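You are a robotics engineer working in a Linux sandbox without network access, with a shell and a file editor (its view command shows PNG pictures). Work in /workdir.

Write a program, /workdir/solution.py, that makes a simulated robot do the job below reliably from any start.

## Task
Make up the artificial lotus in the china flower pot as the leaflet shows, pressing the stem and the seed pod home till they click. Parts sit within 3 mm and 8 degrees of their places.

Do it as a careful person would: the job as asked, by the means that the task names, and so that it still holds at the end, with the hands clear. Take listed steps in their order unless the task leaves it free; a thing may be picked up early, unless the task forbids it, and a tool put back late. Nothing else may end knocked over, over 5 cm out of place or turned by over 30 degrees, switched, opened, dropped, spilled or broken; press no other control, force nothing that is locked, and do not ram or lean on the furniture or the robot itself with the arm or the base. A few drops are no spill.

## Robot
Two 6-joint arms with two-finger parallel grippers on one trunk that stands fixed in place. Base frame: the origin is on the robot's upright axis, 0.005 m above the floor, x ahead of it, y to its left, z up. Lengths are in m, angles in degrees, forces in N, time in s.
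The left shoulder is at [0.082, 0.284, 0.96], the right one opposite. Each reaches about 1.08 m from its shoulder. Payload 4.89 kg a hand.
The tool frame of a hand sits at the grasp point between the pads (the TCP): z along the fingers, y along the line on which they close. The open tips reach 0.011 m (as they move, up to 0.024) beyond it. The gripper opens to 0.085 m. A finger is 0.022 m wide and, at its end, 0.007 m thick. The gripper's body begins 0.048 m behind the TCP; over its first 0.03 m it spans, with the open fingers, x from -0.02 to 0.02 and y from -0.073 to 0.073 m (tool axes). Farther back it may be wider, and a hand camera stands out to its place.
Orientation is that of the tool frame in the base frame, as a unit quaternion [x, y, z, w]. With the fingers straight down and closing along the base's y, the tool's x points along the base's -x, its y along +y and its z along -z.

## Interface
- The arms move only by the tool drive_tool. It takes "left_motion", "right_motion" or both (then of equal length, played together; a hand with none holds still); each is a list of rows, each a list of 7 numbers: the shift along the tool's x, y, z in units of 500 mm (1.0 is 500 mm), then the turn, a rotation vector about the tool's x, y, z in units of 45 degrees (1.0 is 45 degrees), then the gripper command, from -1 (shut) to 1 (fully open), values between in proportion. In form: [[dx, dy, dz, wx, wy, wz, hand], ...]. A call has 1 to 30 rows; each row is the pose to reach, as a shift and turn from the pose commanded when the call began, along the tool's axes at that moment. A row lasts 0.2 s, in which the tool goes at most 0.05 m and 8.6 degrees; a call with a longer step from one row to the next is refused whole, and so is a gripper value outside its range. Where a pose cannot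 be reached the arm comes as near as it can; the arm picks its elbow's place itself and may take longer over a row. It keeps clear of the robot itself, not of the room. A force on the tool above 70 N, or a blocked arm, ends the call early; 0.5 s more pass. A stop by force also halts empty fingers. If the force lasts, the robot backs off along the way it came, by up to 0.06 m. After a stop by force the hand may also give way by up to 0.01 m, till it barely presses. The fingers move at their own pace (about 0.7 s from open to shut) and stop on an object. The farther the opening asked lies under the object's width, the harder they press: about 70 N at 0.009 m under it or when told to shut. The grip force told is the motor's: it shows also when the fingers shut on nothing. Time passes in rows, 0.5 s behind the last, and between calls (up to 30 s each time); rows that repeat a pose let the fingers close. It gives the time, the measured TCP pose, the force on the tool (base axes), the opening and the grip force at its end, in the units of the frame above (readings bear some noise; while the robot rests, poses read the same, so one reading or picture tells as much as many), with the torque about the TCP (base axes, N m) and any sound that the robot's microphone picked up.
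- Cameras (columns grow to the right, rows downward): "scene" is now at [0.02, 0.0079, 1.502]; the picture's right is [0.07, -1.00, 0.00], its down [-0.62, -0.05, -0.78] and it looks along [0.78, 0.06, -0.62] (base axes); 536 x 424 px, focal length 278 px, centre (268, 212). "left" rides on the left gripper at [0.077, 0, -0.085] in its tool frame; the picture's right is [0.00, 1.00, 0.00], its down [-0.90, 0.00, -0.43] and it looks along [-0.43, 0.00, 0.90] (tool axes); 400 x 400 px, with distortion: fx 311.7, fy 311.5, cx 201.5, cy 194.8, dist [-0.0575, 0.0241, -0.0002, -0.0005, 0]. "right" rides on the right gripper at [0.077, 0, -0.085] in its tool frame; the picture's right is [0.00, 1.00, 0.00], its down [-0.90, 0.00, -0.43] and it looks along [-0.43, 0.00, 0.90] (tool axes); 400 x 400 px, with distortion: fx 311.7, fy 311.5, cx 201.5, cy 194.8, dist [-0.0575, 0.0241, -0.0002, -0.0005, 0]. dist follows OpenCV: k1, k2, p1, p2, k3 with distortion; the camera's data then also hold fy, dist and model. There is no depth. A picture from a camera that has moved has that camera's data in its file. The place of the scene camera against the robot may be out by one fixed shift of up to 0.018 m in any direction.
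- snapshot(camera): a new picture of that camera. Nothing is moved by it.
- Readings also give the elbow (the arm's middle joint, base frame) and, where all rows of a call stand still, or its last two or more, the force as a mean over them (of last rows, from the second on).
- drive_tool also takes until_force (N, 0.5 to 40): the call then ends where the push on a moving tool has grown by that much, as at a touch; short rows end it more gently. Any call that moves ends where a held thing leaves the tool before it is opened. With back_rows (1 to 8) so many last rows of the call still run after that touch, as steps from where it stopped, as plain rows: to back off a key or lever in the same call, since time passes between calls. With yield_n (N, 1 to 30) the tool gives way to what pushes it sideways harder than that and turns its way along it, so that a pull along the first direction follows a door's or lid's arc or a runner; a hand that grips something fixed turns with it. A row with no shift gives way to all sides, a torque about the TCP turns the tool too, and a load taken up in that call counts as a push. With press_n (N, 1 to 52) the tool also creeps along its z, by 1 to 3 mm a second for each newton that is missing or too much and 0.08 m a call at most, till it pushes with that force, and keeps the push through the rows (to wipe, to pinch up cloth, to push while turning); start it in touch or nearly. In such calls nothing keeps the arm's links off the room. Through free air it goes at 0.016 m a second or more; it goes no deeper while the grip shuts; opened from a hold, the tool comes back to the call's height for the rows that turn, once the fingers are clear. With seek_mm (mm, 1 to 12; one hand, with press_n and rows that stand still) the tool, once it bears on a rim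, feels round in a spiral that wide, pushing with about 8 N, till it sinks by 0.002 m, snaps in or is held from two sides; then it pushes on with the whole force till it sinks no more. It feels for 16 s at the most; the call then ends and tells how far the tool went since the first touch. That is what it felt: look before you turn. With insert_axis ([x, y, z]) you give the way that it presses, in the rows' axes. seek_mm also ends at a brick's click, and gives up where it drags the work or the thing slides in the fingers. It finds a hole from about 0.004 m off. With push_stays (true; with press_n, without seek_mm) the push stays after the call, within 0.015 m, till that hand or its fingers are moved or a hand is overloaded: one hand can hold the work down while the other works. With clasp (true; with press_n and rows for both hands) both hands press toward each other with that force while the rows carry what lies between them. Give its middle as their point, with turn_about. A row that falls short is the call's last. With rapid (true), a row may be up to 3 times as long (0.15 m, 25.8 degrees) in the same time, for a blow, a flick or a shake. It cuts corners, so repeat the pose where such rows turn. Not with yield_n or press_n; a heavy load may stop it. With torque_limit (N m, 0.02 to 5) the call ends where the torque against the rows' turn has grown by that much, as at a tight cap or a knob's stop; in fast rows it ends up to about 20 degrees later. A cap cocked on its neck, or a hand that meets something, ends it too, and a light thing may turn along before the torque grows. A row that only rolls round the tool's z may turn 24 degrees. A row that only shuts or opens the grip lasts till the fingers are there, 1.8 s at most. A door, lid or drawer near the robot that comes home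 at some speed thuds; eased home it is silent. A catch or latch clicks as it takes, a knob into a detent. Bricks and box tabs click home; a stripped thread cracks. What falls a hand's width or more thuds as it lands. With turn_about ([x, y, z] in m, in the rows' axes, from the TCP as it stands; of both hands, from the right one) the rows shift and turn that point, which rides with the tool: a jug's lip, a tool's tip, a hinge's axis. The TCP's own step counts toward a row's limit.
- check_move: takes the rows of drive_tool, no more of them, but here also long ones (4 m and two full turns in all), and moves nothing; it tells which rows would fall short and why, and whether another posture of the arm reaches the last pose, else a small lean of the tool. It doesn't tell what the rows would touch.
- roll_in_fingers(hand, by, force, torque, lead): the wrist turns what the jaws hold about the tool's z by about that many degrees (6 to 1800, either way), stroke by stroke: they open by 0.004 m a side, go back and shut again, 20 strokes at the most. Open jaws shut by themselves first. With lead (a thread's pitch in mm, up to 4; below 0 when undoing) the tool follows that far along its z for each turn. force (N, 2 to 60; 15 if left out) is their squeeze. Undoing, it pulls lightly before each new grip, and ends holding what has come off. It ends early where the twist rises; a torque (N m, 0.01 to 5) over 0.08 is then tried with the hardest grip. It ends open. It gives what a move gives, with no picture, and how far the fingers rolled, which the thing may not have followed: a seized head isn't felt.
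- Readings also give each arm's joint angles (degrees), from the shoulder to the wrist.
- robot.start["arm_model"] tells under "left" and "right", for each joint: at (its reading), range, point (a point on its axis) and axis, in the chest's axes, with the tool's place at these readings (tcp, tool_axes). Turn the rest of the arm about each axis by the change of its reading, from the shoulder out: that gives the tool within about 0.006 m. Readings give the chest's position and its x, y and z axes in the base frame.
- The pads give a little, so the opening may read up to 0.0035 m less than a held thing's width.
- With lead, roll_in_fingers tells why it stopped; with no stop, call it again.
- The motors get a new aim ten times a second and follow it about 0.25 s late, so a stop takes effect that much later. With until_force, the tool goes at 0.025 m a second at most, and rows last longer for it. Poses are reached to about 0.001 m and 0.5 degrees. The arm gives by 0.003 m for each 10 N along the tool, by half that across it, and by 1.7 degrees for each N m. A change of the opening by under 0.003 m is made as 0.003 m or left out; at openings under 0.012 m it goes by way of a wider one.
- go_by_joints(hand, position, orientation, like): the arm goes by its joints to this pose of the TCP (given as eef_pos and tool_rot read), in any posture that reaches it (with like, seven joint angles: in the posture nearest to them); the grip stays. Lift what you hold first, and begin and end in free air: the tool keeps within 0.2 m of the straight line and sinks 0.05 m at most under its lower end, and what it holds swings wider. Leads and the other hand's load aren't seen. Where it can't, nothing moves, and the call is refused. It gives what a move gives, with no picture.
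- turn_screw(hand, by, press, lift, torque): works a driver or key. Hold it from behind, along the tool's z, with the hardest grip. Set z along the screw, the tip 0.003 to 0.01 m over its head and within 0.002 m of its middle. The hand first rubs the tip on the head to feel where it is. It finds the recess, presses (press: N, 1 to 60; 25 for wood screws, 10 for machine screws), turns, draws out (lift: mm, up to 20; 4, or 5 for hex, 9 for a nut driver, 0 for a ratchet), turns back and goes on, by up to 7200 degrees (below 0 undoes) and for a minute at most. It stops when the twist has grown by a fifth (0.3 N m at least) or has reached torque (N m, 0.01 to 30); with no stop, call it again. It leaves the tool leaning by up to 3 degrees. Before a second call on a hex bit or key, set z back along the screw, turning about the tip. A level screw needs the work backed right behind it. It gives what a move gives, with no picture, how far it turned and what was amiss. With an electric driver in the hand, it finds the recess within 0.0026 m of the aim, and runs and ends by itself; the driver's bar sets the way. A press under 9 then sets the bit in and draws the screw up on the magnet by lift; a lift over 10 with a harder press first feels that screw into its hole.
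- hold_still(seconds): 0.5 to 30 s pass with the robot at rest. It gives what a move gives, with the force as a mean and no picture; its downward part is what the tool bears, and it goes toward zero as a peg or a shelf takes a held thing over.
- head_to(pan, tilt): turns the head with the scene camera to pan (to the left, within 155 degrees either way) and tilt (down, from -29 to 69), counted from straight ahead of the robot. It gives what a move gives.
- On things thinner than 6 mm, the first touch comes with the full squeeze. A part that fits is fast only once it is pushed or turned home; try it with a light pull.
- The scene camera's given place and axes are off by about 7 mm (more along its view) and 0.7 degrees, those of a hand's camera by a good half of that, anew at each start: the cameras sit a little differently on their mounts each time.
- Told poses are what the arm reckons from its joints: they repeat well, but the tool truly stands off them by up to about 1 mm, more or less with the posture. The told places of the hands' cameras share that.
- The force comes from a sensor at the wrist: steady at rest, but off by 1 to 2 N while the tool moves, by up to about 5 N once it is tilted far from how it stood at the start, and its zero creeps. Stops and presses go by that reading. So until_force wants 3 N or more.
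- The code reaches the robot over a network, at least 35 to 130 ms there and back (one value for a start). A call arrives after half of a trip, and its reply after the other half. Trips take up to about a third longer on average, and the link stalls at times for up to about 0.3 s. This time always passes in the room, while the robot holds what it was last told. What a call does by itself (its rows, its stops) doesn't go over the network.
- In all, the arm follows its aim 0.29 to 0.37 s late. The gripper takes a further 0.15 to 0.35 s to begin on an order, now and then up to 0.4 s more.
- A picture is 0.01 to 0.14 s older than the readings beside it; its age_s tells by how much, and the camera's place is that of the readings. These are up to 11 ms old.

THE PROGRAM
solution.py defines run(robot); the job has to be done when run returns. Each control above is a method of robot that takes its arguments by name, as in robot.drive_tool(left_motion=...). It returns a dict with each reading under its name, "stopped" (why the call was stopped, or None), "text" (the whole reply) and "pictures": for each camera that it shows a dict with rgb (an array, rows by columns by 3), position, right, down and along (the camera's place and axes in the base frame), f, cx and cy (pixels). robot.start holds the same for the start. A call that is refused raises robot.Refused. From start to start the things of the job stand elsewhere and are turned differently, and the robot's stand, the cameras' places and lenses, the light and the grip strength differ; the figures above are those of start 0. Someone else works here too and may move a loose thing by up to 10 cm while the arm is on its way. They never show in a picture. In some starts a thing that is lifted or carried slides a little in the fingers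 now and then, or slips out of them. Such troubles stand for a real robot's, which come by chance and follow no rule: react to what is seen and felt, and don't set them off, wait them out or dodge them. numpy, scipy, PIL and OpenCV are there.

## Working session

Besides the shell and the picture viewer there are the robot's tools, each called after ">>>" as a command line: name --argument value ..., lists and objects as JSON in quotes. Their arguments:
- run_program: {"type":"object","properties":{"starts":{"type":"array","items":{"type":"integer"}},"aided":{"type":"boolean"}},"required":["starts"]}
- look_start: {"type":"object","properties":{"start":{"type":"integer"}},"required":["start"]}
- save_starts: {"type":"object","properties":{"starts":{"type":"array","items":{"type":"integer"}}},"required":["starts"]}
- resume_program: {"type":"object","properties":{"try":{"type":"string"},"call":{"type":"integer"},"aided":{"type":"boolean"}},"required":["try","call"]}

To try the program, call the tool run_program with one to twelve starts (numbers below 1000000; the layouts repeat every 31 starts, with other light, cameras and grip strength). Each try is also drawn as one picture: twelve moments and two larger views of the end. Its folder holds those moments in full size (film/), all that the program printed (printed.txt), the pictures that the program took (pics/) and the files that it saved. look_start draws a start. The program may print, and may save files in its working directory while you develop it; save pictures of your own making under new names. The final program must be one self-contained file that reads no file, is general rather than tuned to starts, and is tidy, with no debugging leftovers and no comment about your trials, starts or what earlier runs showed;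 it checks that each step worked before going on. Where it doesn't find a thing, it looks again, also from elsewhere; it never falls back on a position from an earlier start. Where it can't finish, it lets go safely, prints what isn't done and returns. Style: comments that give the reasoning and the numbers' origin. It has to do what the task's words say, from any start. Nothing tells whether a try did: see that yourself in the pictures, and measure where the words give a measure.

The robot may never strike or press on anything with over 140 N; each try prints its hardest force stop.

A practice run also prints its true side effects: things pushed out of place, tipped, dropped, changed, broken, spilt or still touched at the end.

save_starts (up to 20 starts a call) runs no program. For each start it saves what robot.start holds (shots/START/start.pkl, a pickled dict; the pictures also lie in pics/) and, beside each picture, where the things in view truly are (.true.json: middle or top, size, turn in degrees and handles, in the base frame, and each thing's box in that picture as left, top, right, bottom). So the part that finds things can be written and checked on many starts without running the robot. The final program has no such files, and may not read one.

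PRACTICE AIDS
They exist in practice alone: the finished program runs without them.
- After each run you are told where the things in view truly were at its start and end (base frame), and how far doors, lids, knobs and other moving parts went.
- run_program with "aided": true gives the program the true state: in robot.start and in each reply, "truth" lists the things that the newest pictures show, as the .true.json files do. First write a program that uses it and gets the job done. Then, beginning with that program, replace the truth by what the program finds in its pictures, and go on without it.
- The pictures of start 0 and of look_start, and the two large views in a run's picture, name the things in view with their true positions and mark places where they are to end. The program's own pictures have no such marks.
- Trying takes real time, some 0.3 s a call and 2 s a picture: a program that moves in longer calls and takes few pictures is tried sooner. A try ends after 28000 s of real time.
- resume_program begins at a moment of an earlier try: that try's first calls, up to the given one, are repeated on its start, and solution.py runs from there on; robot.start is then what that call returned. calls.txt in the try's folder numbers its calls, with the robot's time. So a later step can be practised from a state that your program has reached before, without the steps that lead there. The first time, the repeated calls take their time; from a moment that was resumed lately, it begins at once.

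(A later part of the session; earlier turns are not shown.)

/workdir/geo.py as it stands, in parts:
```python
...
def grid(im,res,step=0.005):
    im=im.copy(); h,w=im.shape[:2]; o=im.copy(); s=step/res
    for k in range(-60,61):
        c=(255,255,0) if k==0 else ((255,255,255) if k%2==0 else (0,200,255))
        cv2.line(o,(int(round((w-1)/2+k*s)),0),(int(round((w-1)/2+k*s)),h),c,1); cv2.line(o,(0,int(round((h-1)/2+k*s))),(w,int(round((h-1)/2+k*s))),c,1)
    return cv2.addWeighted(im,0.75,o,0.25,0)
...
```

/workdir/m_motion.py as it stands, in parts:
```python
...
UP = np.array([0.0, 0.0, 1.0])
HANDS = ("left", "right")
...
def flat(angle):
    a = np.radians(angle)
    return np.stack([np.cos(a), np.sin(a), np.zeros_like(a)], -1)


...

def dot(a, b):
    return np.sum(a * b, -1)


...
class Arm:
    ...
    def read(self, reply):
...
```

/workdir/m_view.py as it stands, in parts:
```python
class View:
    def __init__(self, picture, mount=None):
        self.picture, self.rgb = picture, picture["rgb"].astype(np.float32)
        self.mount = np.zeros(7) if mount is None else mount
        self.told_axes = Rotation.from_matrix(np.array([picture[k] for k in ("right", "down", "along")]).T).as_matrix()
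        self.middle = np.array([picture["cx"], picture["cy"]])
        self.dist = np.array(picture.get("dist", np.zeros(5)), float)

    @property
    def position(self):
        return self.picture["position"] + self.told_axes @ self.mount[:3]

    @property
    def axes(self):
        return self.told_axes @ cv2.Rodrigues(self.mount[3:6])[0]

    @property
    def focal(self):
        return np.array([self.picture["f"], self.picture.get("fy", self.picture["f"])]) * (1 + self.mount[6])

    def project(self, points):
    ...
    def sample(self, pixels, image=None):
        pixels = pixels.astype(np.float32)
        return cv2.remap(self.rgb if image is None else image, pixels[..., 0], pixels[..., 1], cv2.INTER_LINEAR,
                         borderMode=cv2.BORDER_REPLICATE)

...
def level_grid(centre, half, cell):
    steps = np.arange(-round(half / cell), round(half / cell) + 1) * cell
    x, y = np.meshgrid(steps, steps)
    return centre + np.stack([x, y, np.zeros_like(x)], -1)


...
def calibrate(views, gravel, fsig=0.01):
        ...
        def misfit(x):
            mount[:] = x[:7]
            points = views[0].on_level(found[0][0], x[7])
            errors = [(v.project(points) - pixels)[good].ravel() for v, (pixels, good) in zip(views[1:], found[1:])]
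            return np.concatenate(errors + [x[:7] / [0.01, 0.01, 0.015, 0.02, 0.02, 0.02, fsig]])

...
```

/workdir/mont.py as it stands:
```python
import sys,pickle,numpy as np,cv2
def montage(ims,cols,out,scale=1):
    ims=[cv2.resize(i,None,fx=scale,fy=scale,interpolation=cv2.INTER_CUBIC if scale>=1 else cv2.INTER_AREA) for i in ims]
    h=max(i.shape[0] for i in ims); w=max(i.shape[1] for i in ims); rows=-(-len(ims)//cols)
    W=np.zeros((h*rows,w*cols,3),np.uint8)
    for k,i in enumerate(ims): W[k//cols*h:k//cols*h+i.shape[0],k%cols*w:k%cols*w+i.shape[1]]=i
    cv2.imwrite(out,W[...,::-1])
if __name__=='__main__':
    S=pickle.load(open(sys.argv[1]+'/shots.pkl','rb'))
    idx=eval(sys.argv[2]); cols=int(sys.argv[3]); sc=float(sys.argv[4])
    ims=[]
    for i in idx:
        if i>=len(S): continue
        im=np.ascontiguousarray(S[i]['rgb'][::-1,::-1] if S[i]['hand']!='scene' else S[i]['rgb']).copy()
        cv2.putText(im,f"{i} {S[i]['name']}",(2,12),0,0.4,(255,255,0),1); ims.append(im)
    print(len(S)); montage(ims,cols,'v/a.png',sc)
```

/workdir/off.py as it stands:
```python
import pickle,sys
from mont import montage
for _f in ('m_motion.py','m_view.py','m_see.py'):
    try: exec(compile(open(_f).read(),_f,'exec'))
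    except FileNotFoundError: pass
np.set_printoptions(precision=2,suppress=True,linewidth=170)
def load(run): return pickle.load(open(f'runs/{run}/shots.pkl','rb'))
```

>>> run_program --starts '[22]' --aided true

```text
start 22: the program ran to its end; ended at 271 s after 206 calls; force stops 0; side effects: none; picture: runs/010_start22/film.png
truly, at the start (base frame, m): china flower pot middle [0.75, -0.013, 0.774], turned -97.0 degrees; leaf collar middle [0.728, 0.261, 0.747], turned -89.0 degrees; lotus calyx middle [0.867, 0.079, 0.743], turned -97.0 degrees; large petal ring middle [0.783, -0.279, 0.748], turned -97.0 degrees; middle petal ring middle [0.677, -0.158, 0.753], turned -97.0 degrees; small petal ring middle [0.846, -0.136, 0.754], turned -97.0 degrees; lotus stem middle [0.866, 0.194, 0.825], turned -97.0 degrees; lotus seed pod middle [0.706, 0.123, 0.751], turned -97.0 degrees; dark grey work board middle [0.77, -0.016, 0.747], turned -97.0 degrees
truly, at the end (base frame, m): china flower pot middle [0.75, -0.013, 0.774], turned -97.0 degrees; leaf collar middle [0.75, -0.014, 0.857], turned -100.0 degrees; lotus calyx middle [0.75, -0.017, 0.903], turned -99.0 degrees; large petal ring middle [0.75, -0.014, 0.92], turned -75.0 degrees; middle petal ring middle [0.75, -0.016, 0.937], turned -98.0 degrees; small petal ring middle [0.75, -0.014, 0.95], turned -84.0 degrees; lotus stem middle [0.75, -0.013, 0.871], turned -99.0 degrees; lotus seed pod middle [0.75, -0.013, 0.959], turned -97.0 degrees
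0.1  [] (array([ 0.096, -0.123,  0.017]), 0.0, 0, 0.0)
at [ 0.0937 -0.124   0.0097] [0.6 1.3 0.9] 0.0216 0.1  [] 
grip [ 0.0937 -0.124   0.0096] [1.2 1.5 0. ] 0.0148 17.3  [] (array([ 0.096, -0.124,  0.017]), 0.0, 0, 0.0)
lift [ 0.0941 -0.1238  0.039 ] [ 1.   1.4 -1. ] 0.0148 17.1  [] (array([ 0.096, -0.124,  0.047]), 0.0, 1, 0.029)
go 2 -0.2 None 0.0011
over [-0.0012 -0.0014  0.2325] [ 1.   1.3 -0.8] 0.0148 17.0  [] (array([ 0.001, -0.001,  0.24 ]), 16.0, 1, 0.222)
down [-0.0015 -0.0017  0.2054] [0.8 1.2 0.6] 0.0148 16.1 stopped in row 16 (right hand): the force on the tool change [] (array([ 0.   , -0.001,  0.213]), 16.0, 0, 0.195)
open [-0.0016 -0.0017  0.2054] [ 0.5  1.4 -0.3] 0.0196 0.1  [] (array([ 0.   , -0.001,  0.213]), 16.0, 0, 0.196)
away [-0.0019 -0.0019  0.2625] [ 1.4  1.4 -1.2] 0.0196 0.2  [] (array([ 0.   , -0.001,  0.213]), 16.0, 0, 0.196)
go 2 -1.12 None 0.0008
lotus seed pod hover [-0.0456  0.1308  0.0699] [0.5 0.7 0. ] 0.0596 0.1  [] (array([-0.044,  0.136,  0.014]), 0.0, 0, 0.0)
at [-0.0455  0.1302  0.0197] [ 0.8  0.9 -0.4] 0.0316 0.1 stopped in row 9 (right hand): the force on the tool changed [] 
grip [-0.0454  0.1304  0.0206] [ 0.7  0.6 -0.2] 0.0244 16.5  [] (array([-0.044,  0.136,  0.014]), 0.0, 0, 0.0)
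lift [-0.0451  0.1294  0.0434] [ 0.7  0.8 -1. ] 0.0244 16.1  [] (array([-0.043,  0.135,  0.037]), 0.0, 0, 0.023)
go 2 -1.13 None 0.0006
over [-0.001  -0.006   0.2373] [ 0.5  1.  -0.8] 0.0244 16.1  [] (array([ 0.   , -0.001,  0.231]), 0.0, 0, 0.217)
down [-0.0011 -0.0064  0.2302] [0.4 1.1 0.6] 0.0244 16.4 stopped in row 7 (right hand): the force on the tool changed [] (array([ 0.   , -0.001,  0.224]), 0.0, 0, 0.21)
down [-0.0011 -0.0058  0.2301] [0.1 1.  5.6] 0.0244 16.3  [] 
down [-0.0009 -0.0058  0.23  ] [-0.1  0.6 10.8] 0.0244 16.3  [] 
down [-0.0008 -0.0058  0.23  ] [-1.1  0.3 16.3] 0.0244 16.6  [] 
down [-0.001  -0.0058  0.2299] [-0.4  0.1 21.3] 0.0244 16.1  [] 
down [-0.0005 -0.0057  0.2298] [-1.1  0.1 26.4] 0.0244 17.1  [] 
down [-0.0009 -0.0057  0.2289] [-1.6  0.1 28.1] 0.0244 17.0  ['heard: snap'] 
down [-0.0008 -0.0056  0.2288] [-1.9 -0.5 33.4] 0.0244 16.7  [] 
down [-0.0008 -0.0055  0.2286] [-1.4 -0.4 39. ] 0.0244 16.5  [] 
relax [-0.0009 -0.0054  0.2286] [ 0.4  0.2 18.9] 0.0244 16.9  [] 
open [ 0.0002 -0.0056  0.2288] [ 1.   0.6 -0.2] 0.0304 0.0  [] (array([0.   , 0.   , 0.222]), 0.0, 0, 0.208)
away [-0.0022 -0.0053  0.2559] [ 0.3  0.4 -1.2] 0.0304 0.1  [] (array([0.   , 0.   , 0.222]), 0.0, 0, 0.208)
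go 1 0.6 None 0.0022
```

```bash
cd /workdir; grep -v '^go' runs/010_start22/printed.txt | head -56 | sed 's/stopped in row.*change[d]*/STOP/; s/array//; s/  */ /g'; python3 - <<'E'
from off import *
S=load('010_start22'); print([(i,p['name']) for i,p in enumerate(S) if p['name'] in('top10',) or i<8])
E
python3 mont.py runs/010_start22 '[0,1,2,4,5,8,9,11,13,14,17,18,22,23,26,27,31,32,35,36,49,50,53,54,56,58,60,61]' 7 0.7
```

```text
socket [-0.0043 0.0043 0.1198] [-1. 0.4 -0.4] 0.04 0.0 [] (([0.116, 0.207, 0.088]), 0.0, 0, 0.005)
stem hover [0.1114 0.2118 0.1995] [-0.7 0.8 -0.7] 0.04 0.0 [] (([0.116, 0.207, 0.088]), 0.0, 0, 0.005)
stem grip [0.1119 0.2112 0.118 ] [-0.8 -0.4 0.2] 0.0068 60.1 [] (([0.116, 0.207, 0.089]), 0.0, 0, 0.005)
stem lift [0.1118 0.2111 0.1584] [-1.1 0.7 -0.4] 0.0068 59.3 [] (([0.116, 0.207, 0.129]), 0.0, 0, 0.045)
stem over [-0.0039 0.0044 0.1934] [-0.4 -0.4 -0.4] 0.0068 59.9 [] (([0. , 0. , 0.164]), -3.0, 1, 0.08)
down [-0.0041 0.0049 0.1882] [-1.8 0.8 -0.2] 0.0068 60.1 [] 
down [-0.0042 0.0039 0.1819] [-1.9 -0.2 0.3] 0.0068 60.0 [] 
down [-0.0045 0.0044 0.1759] [-1.3 -0.7 -0.7] 0.0068 59.6 [] 
down [-0.0038 0.004 0.17 ] [-0.1 0.1 -0.6] 0.0068 60.1 [] 
down [-0.0037 0.0048 0.1643] [-0.7 -1.9 -0.2] 0.0068 59.8 [] 
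down [-0.004 0.0046 0.164 ] [-1.5 -0.3 10. ] 0.0068 60.0 [] 
down [-0.0042 0.0039 0.1632] [-5. 1.1 29.6] 0.0068 60.1 ['heard: snap'] 
down [-0.0041 0.0043 0.1631] [-8.8 1.1 59.4] 0.0068 59.9 [] 
stem home [-0.0041 0.0043 0.1631] [-8.8 1.1 59.4] 0.0068 59.9 [] (([0. , 0. , 0.134]), -2.0, 0, 0.05)
relax [-0.0039 0.004 0.1631] [-5.1 0.2 29.4] 0.0068 60.3 [] 
open [-0.0041 0.0042 0.1631] [-1.1 -0.3 0.1] 0.04 0.0 [] (([0. , 0. , 0.134]), -2.0, 0, 0.05)
stem top [-0.0032 0.0038 0.2337] [-0.9 -0.1 -0.3] 0.04 0.0 [] (([0. , 0. , 0.134]), -2.0, 0, 0.05)
leaf collar hover [-0.0222 0.2765 0.0701] [-0.6 1. -1.4] 0.06 0.1 [] (([-0.022, 0.274, 0.01 ]), 8.0, 0, 0.0)
at [-0.0216 0.2754 0.003 ] [-1.6 1.1 -0.8] 0.028 0.1 [] 
grip [-0.0216 0.2754 0.0029] [-1.5 0.7 -1. ] 0.02 16.8 [] (([-0.021, 0.274, 0.01 ]), 8.0, 0, 0.0)
lift [-0.022 0.2761 0.0325] [-0.9 0.8 -1.7] 0.02 16.4 [] (([-0.022, 0.275, 0.039]), 8.0, 1, 0.028)
over [-0.0003 0.0021 0.2261] [-0.9 1.6 -1.1] 0.02 16.8 [] (([0. , 0.001, 0.233]), 0.0, 0, 0.223)
down [0.0005 0.0023 0.1631] [-0.9 1.7 -0.5] 0.02 16.6 STOP [] (([0. , 0.001, 0.17 ]), 0.0, 0, 0.16)
open [0.0004 0.0023 0.163 ] [-1.1 1.5 -0.9] 0.0252 0.0 [] (([ 0. , -0.001, 0.12 ]), -3.0, 0, 0.11)
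away [0.0004 0.0016 0.2558] [-0.7 0.7 -0.8] 0.0252 0.0 [] (([ 0. , -0.001, 0.12 ]), -3.0, 0, 0.11)
lotus calyx hover [0.1159 0.093 0.0699] [-1.8 0.7 -0.4] 0.06 0.0 [] (([0.117, 0.092, 0.006]), 0.0, 0, 0.0)
at [0.1157 0.0971 0.0065] [-1.7 0.5 0.4] 0.0232 0.0 [] 
grip [0.1157 0.0971 0.0066] [-1.8 -0.2 0.7] 0.016 16.8 [] (([0.117, 0.092, 0.006]), 0.0, 0, 0.0)
lift [0.1155 0.0976 0.0356] [-1.8 0.6 -0.8] 0.016 17.1 [] (([0.117, 0.093, 0.035]), 0.0, 0, 0.029)
over [-0.0012 0.0006 0.2286] [-2. 1.6 -0.5] 0.016 16.5 [] (([ 0. , -0.004, 0.228]), 0.0, 0, 0.222)
down [-0.0013 0.0015 0.1667] [-1.9 0.6 0.8] 0.016 17.0 STOP [] (([ 0. , -0.003, 0.166]), 0.0, 0, 0.16)
open [-0.0013 0.0014 0.1667] [-2. 0.8 0.1] 0.0208 0.0 [] (([ 0. , -0.003, 0.166]), 0.0, 0, 0.16)
away [-0.0018 0.0013 0.2593] [-1.9 0.6 -0.6] 0.0208 0.2 [] (([ 0. , -0.003, 0.166]), 0.0, 0, 0.16)
large petal ring hover [ 0.0296 -0.2672 0.0715] [ 1.1 1. -0.5] 0.0604 0.1 [] (([ 0.033, -0.266, 0.011]), 0.0, 0, 0.0)
at [ 0.0307 -0.2664 0.007 ] [ 1.2 1.3 -0.1] 0.0224 0.0 [] 
grip [ 0.0306 -0.2663 0.0069] [1.2 1.1 0.2] 0.016 23.2 [] (([ 0.032, -0.266, 0.011]), 0.0, 0, 0.0)
lift [ 0.0317 -0.2672 0.0359] [ 1.2 1.7 -0.9] 0.016 23.9 [] (([ 0.033, -0.267, 0.04 ]), 0.0, 0, 0.029)
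over [-0.002 -0.0016 0.23 ] [ 0.9 1.4 -1. ] 0.016 23.0 [] (([-0.001, -0.001, 0.234]), 24.0, 0, 0.223)
down [-0.0015 -0.0017 0.1789] [ 0.8 1.4 -0.1] 0.016 23.3 STOP [] (([ 0. , -0.001, 0.183]), 24.0, 0, 0.172)
open [-0.0014 -0.0017 0.1789] [ 0.9 1.4 -0.3] 0.02 0.0 [] (([ 0. , -0.001, 0.183]), 25.0, 0, 0.172)
away [-0.0009 -0.0018 0.2597] [ 1. 1. -1.2] 0.02 0.0 [] (([ 0. , -0.001, 0.183]), 25.0, 0, 0.172)
middle petal ring hover [-0.0744 -0.1465 0.0699] [ 1.1 1.6 -0.3] 0.06 0.0 [] (([-0.073, -0.145, 0.016]), 0.0, 0, 0.0)
at [-0.0742 -0.1432 0.0079] [1. 0.9 0.3] 0.022 0.0 [] 
grip [-0.0742 -0.1433 0.0079] [1.5 1.2 0.1] 0.0156 23.1 [] (([-0.072, -0.145, 0.016]), 0.0, 0, -0.001)
lift [-0.0747 -0.1435 0.0379] [ 0.8 1.4 -1.1] 0.0156 23.2 [] (([-0.073, -0.146, 0.046]), 0.0, 0, 0.03)
over [-0.0013 -0.0012 0.2309] [ 1.4 1.3 -0.4] 0.0156 23.0 [] (([ 0.001, -0.003, 0.239]), 0.0, 0, 0.223)
down [-0.002 -0.0009 0.1916] [0.8 1. 0.1] 0.0156 23.7 STOP [] (([ 0. , -0.003, 0.2 ]), 0.0, 0, 0.184)
open [-0.002 0. 0.1915] [ 1.3 1.3 -0.3] 0.0196 0.1 [] (([ 0. , -0.003, 0.2 ]), 1.0, 0, 0.184)
away [-0.0021 -0.0011 0.2611] [ 1.3 1. -0.8] 0.0196 0.1 [] (([ 0. , -0.003, 0.2 ]), 1.0, 0, 0.184)
small petal ring hover [ 0.0939 -0.1229 0.0695] [1. 1.3 0. ] 0.0596 0.1 [] (([ 0.096, -0.123, 0.017]), 0.0, 0, 0.0)
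at [ 0.0937 -0.124 0.0097] [0.6 1.3 0.9] 0.0216 0.1 [] 
grip [ 0.0937 -0.124 0.0096] [1.2 1.5 0. ] 0.0148 17.3 [] (([ 0.096, -0.124, 0.017]), 0.0, 0, 0.0)
lift [ 0.0941 -0.1238 0.039 ] [ 1. 1.4 -1. ] 0.0148 17.1 [] (([ 0.096, -0.124, 0.047]), 0.0, 1, 0.029)
over [-0.0012 -0.0014 0.2325] [ 1. 1.3 -0.8] 0.0148 17.0 [] (([ 0.001, -0.001, 0.24 ]), 16.0, 1, 0.222)
down [-0.0015 -0.0017 0.2054] [0.8 1.2 0.6] 0.0148 16.1 STOP [] (([ 0. , -0.001, 0.213]), 16.0, 0, 0.195)
open [-0.0016 -0.0017 0.2054] [ 0.5 1.4 -0.3] 0.0196 0.1 [] (([ 0. , -0.001, 0.213]), 16.0, 0, 0.196)
[(0, 'socket'), (1, 'stem hover'), (2, 'stem grip'), (3, 'stem lift'), (4, 'stem over'), (5, 'stem home'), (6, 'open'), (7, 'stem top'), (8, 'top10'), (17, 'top10'), (26, 'top10'), (35, 'top10'), (44, 'top10'), (53, 'top10')]
62
```

View /workdir/v/a.png

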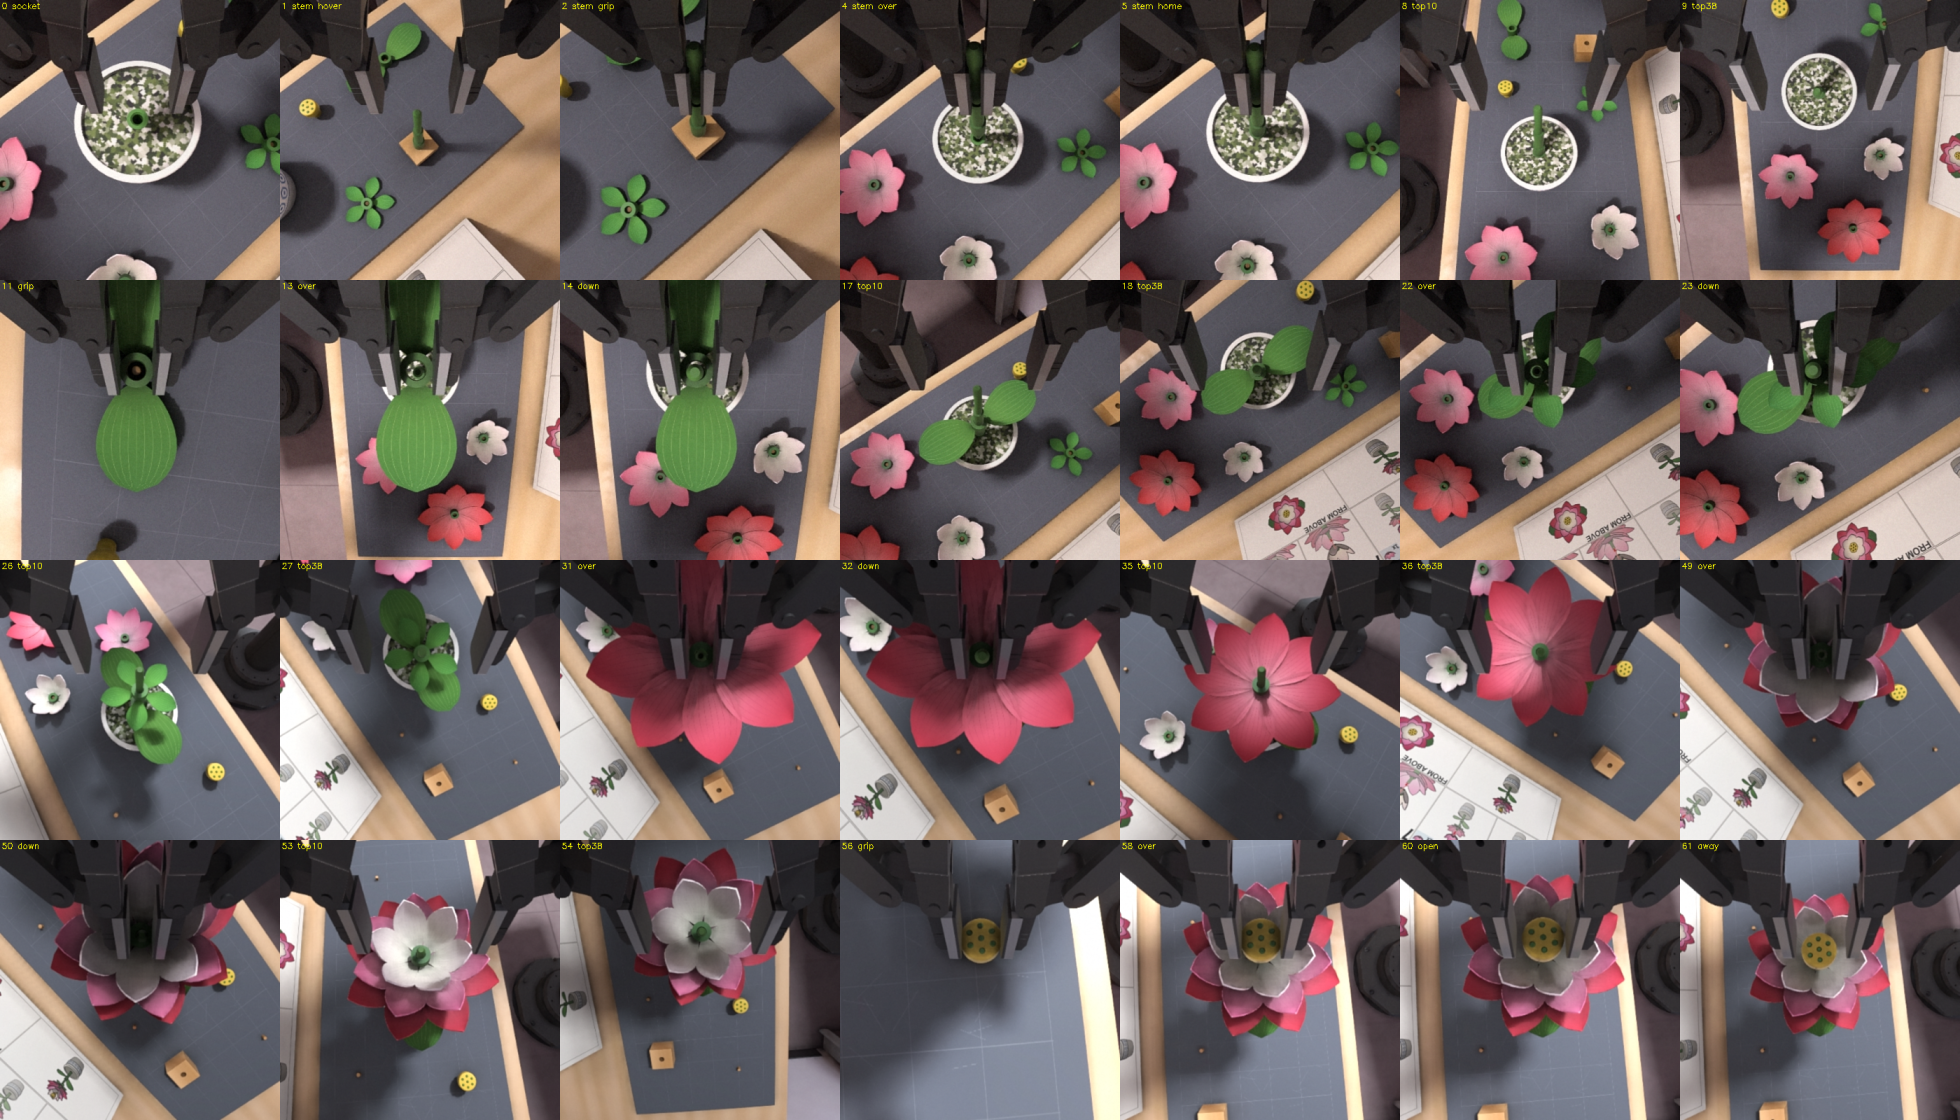

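```bash
cd /workdir
cat > t7.py <<'E'
from off import *
M={}
for s in (18,0,1,14,19,24):
    S=load(f'008_start{s}'); pot=S[0]['truth']['china flower pot']; z0=pot['foot_top_z'][0]
    for h in HANDS:
        m=np.zeros(7); P=[p for p in S if p['hand']==h]; V=[View(p,m) for p in P if p['name']=='cal']+[View(p,m) for p in P if p['name']=='over']
        g,rms,n=calibrate(V,np.array([*pot['centre'][:2],z0+0.07]),1e-5)
        print(s,h,m[:3]*1000,np.degrees(m[3:6]),'zg',round((g[2]-z0)*1000,1),round(rms,2),n); M[s,h]=m.copy()
        O=np.array([*pot['centre'][:2],z0])
        ring=np.concatenate([v.sample(v.project(O+UP*0.075+0.049*flat(np.arange(0,360,5.))[None]))[0] for v in V[:6]])
        board=np.concatenate([v.sample(v.project(O+0.09*flat(np.arange(0,360,5.))[None]))[0] for v in V[5:]])
        ch=lambda c: np.log(c+8)[...,[0,2]]-np.log(c+8)[...,1:2]
        ref=np.median(ch(board),0); o=f'   board {ref} rim {np.median(ch(ring),0)-ref}'
        for p in P:
            n=p['name']
            if n in p['truth'] and 'stem' not in n and p['at'][4]>30:
                t=p['truth'][n]; v=View(p,m); c=np.array([*t['centre'][:2],z0+0.012]); 
                if 'pod' in n: c[2]+=0.015
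                r={'leaf':0.04,'lotus c':0.022,'lotus s':0.0045}; r=[r[k] for k in r if n.startswith(k)] or [0.024]
                col=v.sample(v.project(c+r[0]*flat(t['yaw']+np.arange(-10,10.))[None]))[0]
                o+=f" {n[:8]} {np.median(ch(col),0)-ref}"
        print(o)
pickle.dump(M,open('mounts.pkl','wb'))
E
python3 - <<'E'
s=open('m_view.py').read()
s=s.replace("""            errors = [(v.project(points) - pixels)[good].ravel() for v, (pixels, good) in zip(views[1:], found[1:])]
""","""            errors = [(v.project(points) - pixels)[good] for v, (pixels, good) in zip(views[1:], found[1:]) if good.sum() > 8]
            errors = [((e - 0.85 * e.mean(0)) / 0.15).ravel() for e in errors]
""")
open('m_view.py','w').write(s)
E
python3 t7.py
```

```text
18 left [-0.33 -6.62  1.57] [ 0.5   0.25 -0.29] zg 74.3 0.49 [18, 18, 18, 18, 18, 18, 18, 18]
   board [0.01 0.13] rim [ 0.03 -0.08] leaf col [-0.32 -0.61] lotus ca [-0.32 -0.6 ] lotus se [ 0.14 -0.76]
18 right [-2.46  1.84 -3.15] [ 0.23  0.31 -0.15] zg 74.6 0.46 [18, 18, 18, 18, 18, 18, 18, 18]
   board [0.01 0.07] rim [ 0.04 -0.08] middle p [0.37 0.1 ] small pe [ 0.1  -0.09] large pe [0.6 0.1]
0 left [ 1.75 -2.03 -1.27] [-0.26  0.31 -0.16] zg 73.9 0.44 [18, 18, 18, 18, 18, 18, 18, 18]
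   board [0.1  0.05] rim [ 0.03 -0.05] leaf col [-0.37 -0.58] lotus ca [-0.49 -0.64] lotus se [ 0.07 -0.98]
0 right [ 0.71 -0.12 -3.89] [ 0.17  0.01 -0.12] zg 74.7 0.53 [18, 18, 18, 18, 18, 18, 18, 18]
   board [ 0.02 -0.03] rim [ 0.06 -0.06] middle p [0.55 0.26] small pe [ 0.14 -0.08] large pe [0.92 0.35]
1 left [-1.03  0.32 -1.86] [0.28 0.39 0.62] zg 74.8 0.4 [18, 18, 18, 18, 18, 18, 18, 18]
   board [0.04 0.02] rim [ 0.02 -0.08] leaf col [-0.38 -0.63] lotus ca [-0.41 -0.56] lotus se [ 0.19 -0.92]
1 right [ 0.26 -0.17 -0.19] [-0.04 -0.23  0.27] zg 75.1 0.36 [18, 18, 18, 18, 18, 18, 18, 18]
   board [0.04 0.11] rim [ 0.05 -0.07] middle p [0.42 0.19] small pe [ 0.12 -0.06] large pe [0.71 0.27]
14 left [2.17 4.82 3.47] [-0.19  0.39 -0.  ] zg 74.3 0.79 [18, 18, 18, 18, 18, 18, 18, 18]
   board [0.03 0.11] rim [ 0.05 -0.08] leaf col [-0.5  -0.87] lotus ca [-0.41 -0.71] lotus ca [-0.41 -0.71] lotus se [ 0.18 -0.82]
14 right [ 3.45  4.07 -6.31] [-0.13 -0.5  -0.12] zg 74.2 0.68 [18, 18, 18, 18, 18, 18, 17, 18]
   board [0.13 0.09] rim [ 0.07 -0.06] middle p [0.4  0.15] small pe [ 0.1  -0.07] large pe [0.64 0.21]
19 left [ 0.97  1.46 -5.55] [-0.29  0.46 -0.4 ] zg 74.0 0.87 [18, 18, 18, 18, 18, 18, 18, 18]
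   board [0.1  0.03] rim [ 0.01 -0.06] leaf col [-0.35 -0.61] lotus ca [-0.39 -0.66] lotus se [ 0.21 -1.02]
19 right [-0.87 -2.89 -4.76] [-0.16 -0.15 -0.07] zg 73.9 0.42 [18, 18, 18, 18, 18, 18, 18, 18]
   board [-0.11  0.  ] rim [ 0.05 -0.06] middle p [0.37 0.02] small pe [ 0.08 -0.15] small pe [ 0.08 -0.14] large pe [ 0.59 -0.07] large pe [ 0.57 -0.07]
24 left [ 3.08 -2.02  4.25] [-0.13  0.29 -0.43] zg 73.9 0.37 [18, 18, 18, 18, 18, 18, 18, 18]
   board [0.12 0.12] rim [ 0.01 -0.09] leaf col [-0.42 -0.79] lotus ca [-0.4  -0.71] lotus se [ 0.08 -0.87]
24 right [-3.1   4.27 -2.08] [0.28 0.09 0.07] zg 74.3 0.54 [18, 18, 18, 18, 18, 18, 17, 18]
   board [0.01 0.04] rim [ 0.02 -0.08] middle p [0.35 0.13] small pe [ 0.09 -0.06] large pe [0.64 0.19]
```

```bash
cd /workdir; cat > t8.py <<'E'
from off import *
import geo
M=pickle.load(open('mounts.pkl','rb'))
S=load('005_start18'); S2=load('008_start18'); z0=0.7537
ims=[]
for p,n,off,z,half in ((S[0],'leaf collar',0,0.012,0.08),(S2[12],'lotus calyx',0.0037,0.008,0.04),(S[11],'large petal ring',0,0.018,0.08),(S[13],'middle petal ring',0.0026,0.027,0.06),(S2[26],'small petal ring',0,0.03,0.04)):
    t=p['truth'][n]; v=View(p,M[18,p['hand']]); ex,ey=flat(t['yaw']),flat(t['yaw']+90); c=np.array([*t['centre'][:2],z0+z])-off*ex
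    g=level_grid(np.zeros(3),half,half/190); X=c+g[...,:1]*ex-g[...,1:2]*ey
    ims.append(geo.grid(np.clip(v.sample(v.project(X))*1.3,0,255).astype(np.uint8),half/190,0.01))
montage(ims,5,'v/a.png')
E
python3 t8.py
```

```text
(no output)
```

View /workdir/v/a.png

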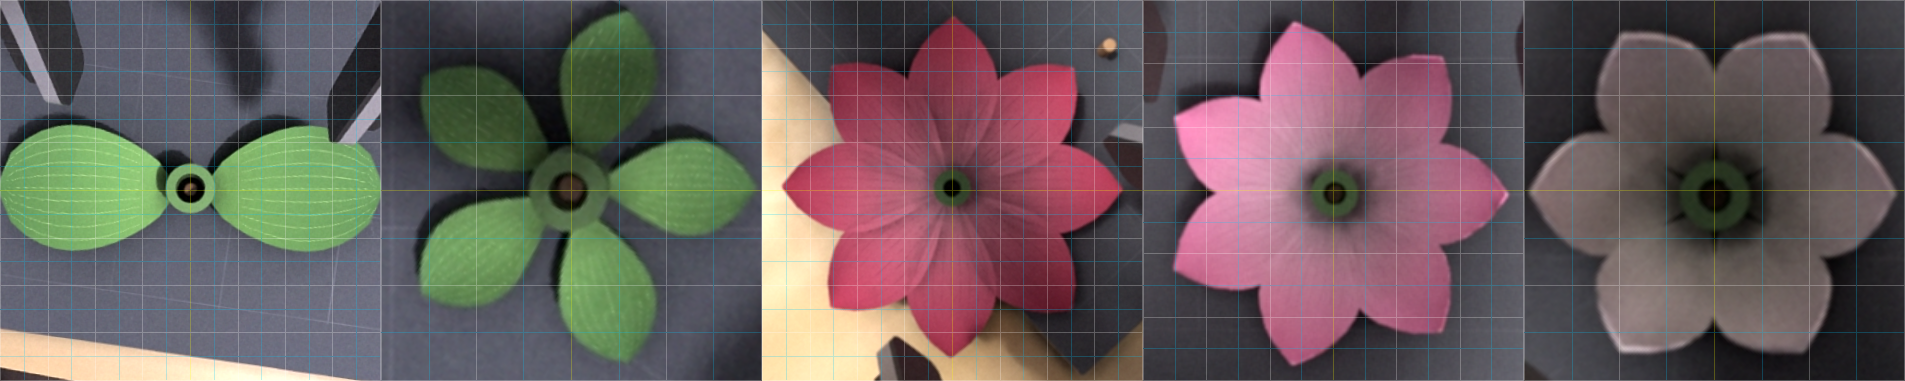

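```bash
cd /workdir; python3 - <<'E'
s=open('m_view.py').read()
s=s.replace('''    def __init__(self, picture, mount=None):
        self.picture, self.rgb = picture, picture["rgb"].astype(np.float32)
''','''    def __init__(self, picture, mount=None, cast=(0.0, 0.0), hand=None):
        self.picture, self.rgb = picture, picture["rgb"].astype(np.float32)
''')
s=s.replace('''float)

    @property
    def position''','''float)
        red, green, blue = cv2.split(np.log(cv2.GaussianBlur(self.rgb, (0, 0), 0.7) + 10))
        self.tone = cv2.merge([red - green - np.float32(cast[0]), blue - green - np.float32(cast[1]), (red + green + blue) / 5])
        self.clear = np.zeros(green.shape, np.uint8)
        self.clear[3:-3, 3:-3] = 1
        if hand:
            self.hide_hand(*hand)

    def hide_hand(self, tcp, axes, opening):
        pad, tip = opening / 2 - 0.0008, finger_length(opening)
        finger = [(0.012, pad, tip), (0.012, pad + 0.011, tip), (0.012, pad, tip - 0.038), (0.016, pad + 0.024, tip - 0.036),
                  (0.02, pad + 0.036, tip - 0.045), (0.02, pad, tip - 0.042), (0.02, 0.08, -0.055), (0.02, 0.004, -0.07)]
        for side in (-1, 1):
            for corners in (finger, [(0.02, 0, -0.046), (0.02, 0.04, -0.046), (0.02, 0, -0.07)]):
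                hull = np.array([(k * x, side * y, z) for x, y, z in corners for k in (-1, 1)])
                cv2.fillConvexPoly(self.clear, cv2.convexHull(np.round(self.project(tcp + hull @ axes.T)).astype(np.int32)), 0)

    @property
    def position''')
open('m_view.py','w').write(s)
s=open('m_motion.py').read()
s=s.replace('''def dot(a, b):''','''def finger_length(opening):
    return np.interp(opening, [0.0, 0.02, 0.034, 0.06, 0.085], [0.0245, 0.024, 0.023, 0.019, 0.011])


def dot(a, b):''')
open('m_motion.py','w').write(s)
E
cat > m_see.py <<'E'


GREEN, YELLOW, PINK, RED, WHITE, STONE = (-0.44, -0.58), (0.11, -0.82), (0.37, 0.2), (0.64, 0.24), (0.04, -0.02), (-0.03, -0.2)


class Shape:
    def __init__(self, name, fold=1, petal=(), circles=(), drums=(), colours=()):
        self.name, self.fold, self.period = name, fold, 360.0 / fold
        self.drums = drums
        points, tangents = [np.zeros((0, 3))], [np.zeros((0, 3))]
        turns = [Rotation.from_euler("z", k * self.period, degrees=True) for k in range(fold)]
        for a, b in zip(np.array(petal, float), np.array(petal[1:], float)):
            piece = a + np.array([[0.25], [0.75]]) * (b - a)
            for turn in turns:
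                for mirror in ([1, 1, 1], [1, -1, 1]):
                    points.append(turn.apply(piece * mirror))
                    tangents.append(turn.apply([(b - a) * mirror] * 2))
        for offset, radius, z, count in circles:
            around = np.arange(count) * 360.0 / count
            for turn in turns if offset else turns[:1]:
                points.append(turn.apply([offset, 0, z]) + radius * flat(around))
                tangents.append(flat(around + 90))
        self.points, self.tangents = np.vstack(points) / 1000, np.vstack(tangents)
        self.tangents /= np.linalg.norm(self.tangents, axis=1, keepdims=True)
        self.colours = [((radius * flat(np.arange(count) * 360.0 / count + start) + z * UP) / 1000, colour)
                        for radius, z, count, start, colour in colours]

    def edges(self, eye):
        points, tangents = [self.points], [self.tangents]
        toward, distance = np.degrees(np.arctan2(eye[1], eye[0])), np.hypot(eye[0], eye[1]) * 1000
        for radius, low, high, shows in self.drums:
            graze = np.degrees(np.arccos(min(radius / max(distance, 1e-6), 1)))
            around = np.arange(-172.5, 180, 15)
            for word, z, pick in (("top", high, abs(around) >= graze), ("foot", low, abs(around) < graze)):
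                if word in shows:
                    points.append((radius * flat(toward + around[pick]) + z * UP) / 1000)
                    tangents.append(flat(toward + around[pick] + 90))
            if "sides" in shows and graze > 60:
                heights = np.arange(low + 1, high, 2.5)[:, None] * UP
                for side in (-graze, graze):
                    points.append((radius * flat(np.float64(toward + side)) + heights) / 1000)
                    tangents.append(np.tile(UP, (len(heights), 1)))
        return np.vstack(points), np.vstack(tangents)


def stance(place):
    return cv2.Rodrigues(np.radians([place[4], place[5], 0.0]))[0] @ cv2.Rodrigues(np.radians([0.0, 0.0, place[3]]))[0]


def find_edges(view, shape, place, reach):
    axes = stance(place)
    own, tangents = shape.edges((view.position - place[:3]) @ axes)
    points = place[:3] + own @ axes.T
    pixels = view.project(points)
    along = view.project(points + 1e-4 * tangents @ axes.T) - pixels
    along /= np.linalg.norm(along, axis=1, keepdims=True) + 1e-12
    normal = along[:, ::-1] * [1, -1]
    steps = np.arange(-reach - 1.5, reach + 1.6, 0.5)
    line = pixels[:, None] + steps[:, None] * normal[:, None]
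    tone = np.mean([view.sample(line + k * along[:, None], view.tone) for k in (-1, 0, 1)], 0)
    clear = view.sample(line, view.clear) > 0
    slope = np.linalg.norm(tone[:, 4:] - tone[:, :-4], axis=2)
    a, b, c = slope[:, :-2], slope[:, 1:-1], slope[:, 2:]
    steps = steps[3:-3]
    merit = np.where((b >= a) & (b > c) & (b > 0.05) & clear[:, 2:-4] & clear[:, 4:-2], b * np.exp(-(steps / reach) ** 2), 0)
    rows, best = np.arange(len(own)), merit.argmax(1)
    a, b, c = a[rows, best], b[rows, best], c[rows, best]
    offset = steps[best] + 0.25 * (c - a) / np.maximum(2 * b - a - c, 1e-6)
    seen = clear[:, clear.shape[1] // 2]
    found = seen & (merit[rows, best] > 0)
    return own[found], (pixels + offset[:, None] * normal)[found], normal[found], seen.sum()


def fit_shape(views, shape, guess, leeway, reaches=(6, 4, 2.5, 2)):
    place, leeway = np.array(guess, float), np.array(leeway, float)
    free = leeway > 0
    for reach in reaches:
        edges = [find_edges(view, shape, place, reach) for view in views]

        def misfit(x):
            place[free] = guess[free] + x * leeway[free]
            axes = stance(place)
            return np.concatenate([dot(view.project(place[:3] + own @ axes.T) - pixels, normal)
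                                   for view, (own, pixels, normal, _) in zip(views, edges)] + [0.5 * x])

        fit = least_squares(misfit, (place - guess)[free] / leeway[free], loss="cauchy", f_scale=reach / 4, max_nfev=15)
        errors = misfit(fit.x)[:-free.sum()]
    return place, np.sum(abs(errors) < 0.9) / max(sum(e[3] for e in edges), 30)


def likeness(tone, colour):
    spread = 0.13 + 0.25 * np.hypot(*colour)
    return np.exp(-np.sum((tone[..., :2] - np.float32(colour)) ** 2, -1) / np.float32(spread ** 2))


def spot(view, shape, centre, half, cell, count=3):
    toward = view.position - centre
    points, tangents = shape.edges(np.array([0.0, 0.0, toward[2]]))
    size = np.hypot(points[:, 0], points[:, 1]).max()
    inner = round(half / cell)
    rim = int(size / cell) + 2
    layers, pitch = {}, 4 * cell

    def layer(z):
        level = round(z / pitch)
        if level not in layers:
            pixels = view.project(level_grid(centre + UP * level * pitch, (inner + rim) * cell, cell))
            blur = max(0.4 * cell * view.focal[0] / np.linalg.norm(toward), 0.3)
            tone, clear = view.sample(pixels, cv2.GaussianBlur(view.tone, (0, 0), blur)), view.sample(pixels, view.clear).astype(np.float32)
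            gy, gx = np.gradient(tone, axis=(0, 1))
            xx, yy, xy = (cv2.GaussianBlur(dot(a, b) * clear, (0, 0), 0.8) for a, b in ((gx, gx), (gy, gy), (gx, gy)))
            power = clear / (xx + yy + 0.035 ** 2)
            layers[level] = np.stack([(xx - yy) * power, 2 * xy * power, clear]), tone, {}
        return layers[level]

    def window(image, point):
        x, y = rim + np.round(point[:2] / cell).astype(int)
        return image[..., y:y + 2 * inner + 1, x:x + 2 * inner + 1]

    turns = np.linspace(0, shape.period, 1 if shape.fold == 1 else max(6, int(np.radians(shape.period) * size / (2.5 * cell))), endpoint=False)
    scores = []
    for turn in turns:
        axes = stance([0, 0, 0, turn, 0, 0])
        outline, seen = 0.0, 0.0
        for point, (tx, ty, _) in zip(points @ axes.T, tangents @ axes.T):
            field = window(layer(point[2])[0], point)
            outline = outline + (field[0] * float(ty * ty - tx * tx) - field[1] * float(2 * tx * ty)) / float(tx * tx + ty * ty)
            seen = seen + field[2]
        score = outline / np.maximum(seen, 0.6 * len(points))
        for probes, colour in shape.colours:
            match, seen = 0.25, 0.5
            for point in probes @ axes.T:
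                field, tone, likes = layer(point[2])
                if colour not in likes:
                    likes[colour] = likeness(tone, colour) * field[2]
                match, seen = match + window(likes[colour], point), seen + window(field[2], point)
            score = score * np.minimum(0.3 + 1.4 * match / seen, 1)
        scores.append(score)
    best, which = np.max(scores, 0), np.argmax(scores, 0)
    places = []
    for _ in range(count):
        y, x = np.unravel_index(best.argmax(), best.shape)
        places.append((np.array([*(centre + np.array([x - inner, y - inner, 0]) * cell), turns[which[y, x]], 0, 0]), float(best[y, x])))
        cv2.circle(best, (int(x), int(y)), 6, -1, -1)
    return places
E
cat >> off.py <<'E'
def mk(p,m,cast=(0,0)): return View(p,m,cast,(*p['tool'],p['opening']))
def draw(v,shape,place,sc=2,crop=None):
    im=cv2.resize(np.clip(v.rgb*1.2,0,255).astype(np.uint8),None,fx=sc,fy=sc,interpolation=cv2.INTER_CUBIC)
    cs,_=cv2.findContours(cv2.resize(v.clear,None,fx=sc,fy=sc),cv2.RETR_LIST,cv2.CHAIN_APPROX_NONE); cv2.drawContours(im,cs,-1,(0,100,255),1)
    ax=stance(place); own,_=shape.edges((v.position-place[:3])@ax)
    for u in v.project(place[:3]+own@ax.T): cv2.circle(im,tuple(int(x) for x in np.round(np.clip((u+.5)*sc-.5,-9999,9999))),1,(0,255,255),-1)
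    if crop:
        c=np.clip(np.round(v.project(place[:3]+own.mean(0)@ax.T)),crop,400-crop).astype(int); im=im[int((c[1]-crop)*sc):int((c[1]+crop)*sc),int((c[0]-crop)*sc):int((c[0]+crop)*sc)]
    return im
E
cat > t9.py <<'E'
from off import *
M=pickle.load(open('mounts.pkl','rb'))
D={'leaf collar':(2,[(14,7,5),(24,16,8),(36,23.5,11),(49,26,14),(62,22.5,16),(72,14,18),(77.5,0,18)],[(0,6.3,16,16)],0),
'lotus calyx':(5,[(11,4,4),(17,8,6),(24,10,8),(31,8,9),(39,0,10)],[(0,4.1,12,16)],0.0037),
'large petal ring':(8,[(46,19,14),(54,15.5,17),(62,9.5,19.5),(70,0,22)],[(0,4.1,12,16)],0),
'middle petal ring':(7,[(35,16.5,20),(42,13.5,24),(48,8.5,28),(53.5,0,32)],[(0,4.1,12,16)],0.0026),
'small petal ring':(6,[(22.5,12.5,23),(28,11,26),(33,7,30),(37.5,0,34)],[(0,4.1,12,16)],0),
'lotus seed pod':(6,[],[(0,1.9,26.5,8),(8,1.9,26.5,8)],0),
'china flower pot':(1,[],[(0,45,74.5,48),(0,52,72,48),(0,9,75,24)],0)}
SS={s:load(f'008_start{s}') for s in (18,0,1,14,19,24)}; SS[18]+=load('005_start18')
for n,(fold,pet,circ,off) in D.items():
    G=[]
    for s,S in SS.items():
        P=[p for p in S if p['name']==n or (n[0]=='c' and p['name']=='cal' and p['hand']=='left')]
        if s==0 and 'pod' in n: continue
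        t=P[0]['truth'][n]; z0=t['foot_top_z'][0]
        G.append([[mk(p,M[s,p['hand']]) for p in P],np.array([*(np.array([*t['centre'][:2],z0])-off*flat(t['yaw'])),t['yaw'],0,0])])
    T=[g[1].copy() for g in G]
    x=np.r_[np.ravel(pet),np.ravel([c[:3] for c in circ])]; x0=x.copy(); k=len(pet)*3
    def sh(x): return Shape(n,fold,x[:k].reshape(-1,3),[(a[0]*(c[0]>0),a[1],a[2],c[3]) for a,c in zip(x[k:].reshape(-1,3),circ)])
    for reach in (6,4,3,2):
        s_=sh(x); E=[]
        for g in G:
            g[1],q=fit_shape(g[0],s_,g[1],[.003,.003,0,5,0,0],(reach,))
            for v in g[0]:
                own,px,nm,_=find_edges(v,s_,g[1],reach); idx=np.linalg.norm(own[:,None]-s_.points,axis=2).argmin(1); E.append((v,g[1],idx,px,nm))
        def f(x):
            P=sh(x).points
            return np.concatenate([dot(v.project(pl[:3]+P[idx]@stance(pl).T)-px,nm) for v,pl,idx,px,nm in E]+[(x-x0)*np.resize([1,.3,.1],len(x))])
        r=least_squares(f,x,loss='soft_l1',f_scale=0.4); x=r.x
    print(n,np.round(x.reshape(-1,3),1).tolist(),np.median(abs(r.fun)).round(2))
    for g,t in zip(G,T):
        pl,q=fit_shape(g[0],sh(x),g[1],[.003,.003,.003,5,0,0]); print('    ',(pl-t)[:4]*[1000,1000,1000,1],round(q,2),end='')
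    print()
E
python3 t9.py
```

```text
leaf collar [[13.9, 12.8, 7.4], [23.8, 19.6, 10.9], [36.0, 24.6, 14.6], [48.9, 26.0, 17.4], [61.5, 22.4, 18.8], [71.5, 14.2, 19.5], [77.6, 0.6, 18.5], [0.0, 5.5, 16.2]] 0.22
     [ 0.71  0.04  0.1  -0.26] 0.9     [-0.04 -0.   -0.4  -0.42] 0.96     [ 0.41 -0.11  0.51  0.13] 1.0     [ 0.25  0.54 -0.05 -0.45] 0.95     [-0.4  -0.19 -0.    0.19] 1.0     [ 0.42  0.58 -0.08 -0.2 ] 0.99
lotus calyx [[11.0, 4.9, 3.5], [18.0, 9.0, 4.9], [25.0, 10.8, 6.0], [32.5, 8.6, 6.3], [39.1, 1.7, 5.5], [0.0, 3.7, 11.9]] 0.24
     [ 0.32 -0.25 -0.08 -0.29] 0.88     [ 0.06  0.42 -0.39 -0.4 ] 0.94     [ 0.06 -0.53  0.85  0.15] 0.99     [-0.13  0.32  0.54 -0.36] 1.0     [ 0.14 -0.03 -0.12  0.24] 0.99     [ 0.21  0.44 -0.07 -0.22] 1.0
large petal ring [[46.0, 19.4, 16.1], [53.9, 16.9, 18.0], [63.4, 9.8, 20.5], [70.1, 0.5, 21.7], [0.0, 3.5, 12.3]] 0.36
     [-0.57  1.11 -0.14 -0.48] 0.8     [-0.35 -0.48  0.77 -0.39] 0.94     [ 0.36 -0.51  0.18 -0.09] 0.79     [-0.58 -0.75  0.05 -0.33] 0.93     [ 0.08 -0.2  -0.71  0.03] 0.99     [ 0.53 -0.21  0.16  0.29] 0.94
middle petal ring [[35.0, 17.2, 20.4], [41.8, 14.8, 24.5], [48.8, 8.5, 29.1], [53.6, 0.9, 32.0], [0.0, 3.6, 12.2]] 0.26
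     [-1.08  0.48  0.04 -0.25] 0.93     [-1.13 -0.45  0.06 -0.44] 0.97     [ 0.94 -0.76  0.7   0.1 ] 0.98     [ 0.19 -0.56  0.09 -0.41] 0.98     [ 0.23  0.2  -0.43  0.06] 0.95     [ 0.4  -0.46 -0.31 -0.13] 0.98
small petal ring [[22.5, 13.2, 17.1], [28.2, 14.0, 22.5], [34.0, 8.4, 29.8], [37.6, 0.5, 34.8], [0.0, 3.6, 12.0]] 0.23
     [-0.51  0.23  0.26 -0.23] 0.95     [-0.27 -0.55 -0.08 -0.43] 0.94     [ 1.04 -0.6   0.5   0.11] 1.0     [-0.02  0.02 -0.55 -0.36] 0.96     [ 0.64  0.16 -0.82  0.1 ] 0.99     [ 0.26  0.14 -0.47 -0.15] 0.96
lotus seed pod [[0.0, 1.7, 28.1], [7.8, 1.6, 28.1]] 0.21
     [ 0.25 -0.25  0.03 -0.03] 0.99     [ 0.57 -0.28  0.48  0.31] 0.97     [ 0.06  0.3  -0.32 -0.63] 1.0     [-0.08 -0.34 -0.16 -0.04] 0.95     [ 0.36  0.92  0.22 -0.3 ] 0.98
china flower pot [[0.0, 46.5, 74.0], [0.0, 53.7, 69.2], [0.0, 9.0, 74.7]] 0.79
     [ 0.61 -0.37  0.46 -2.32] 0.45     [-0.08  0.36  3.93 -0.02] 0.59     [ 0.19 -1.07  1.01  0.03] 0.42     [-0.28 -0.26  4.87 -0.01] 0.62     [-0.28 -0.41  4.54 -1.4 ] 0.57     [0.67 1.18 4.41 2.02] 0.59
```

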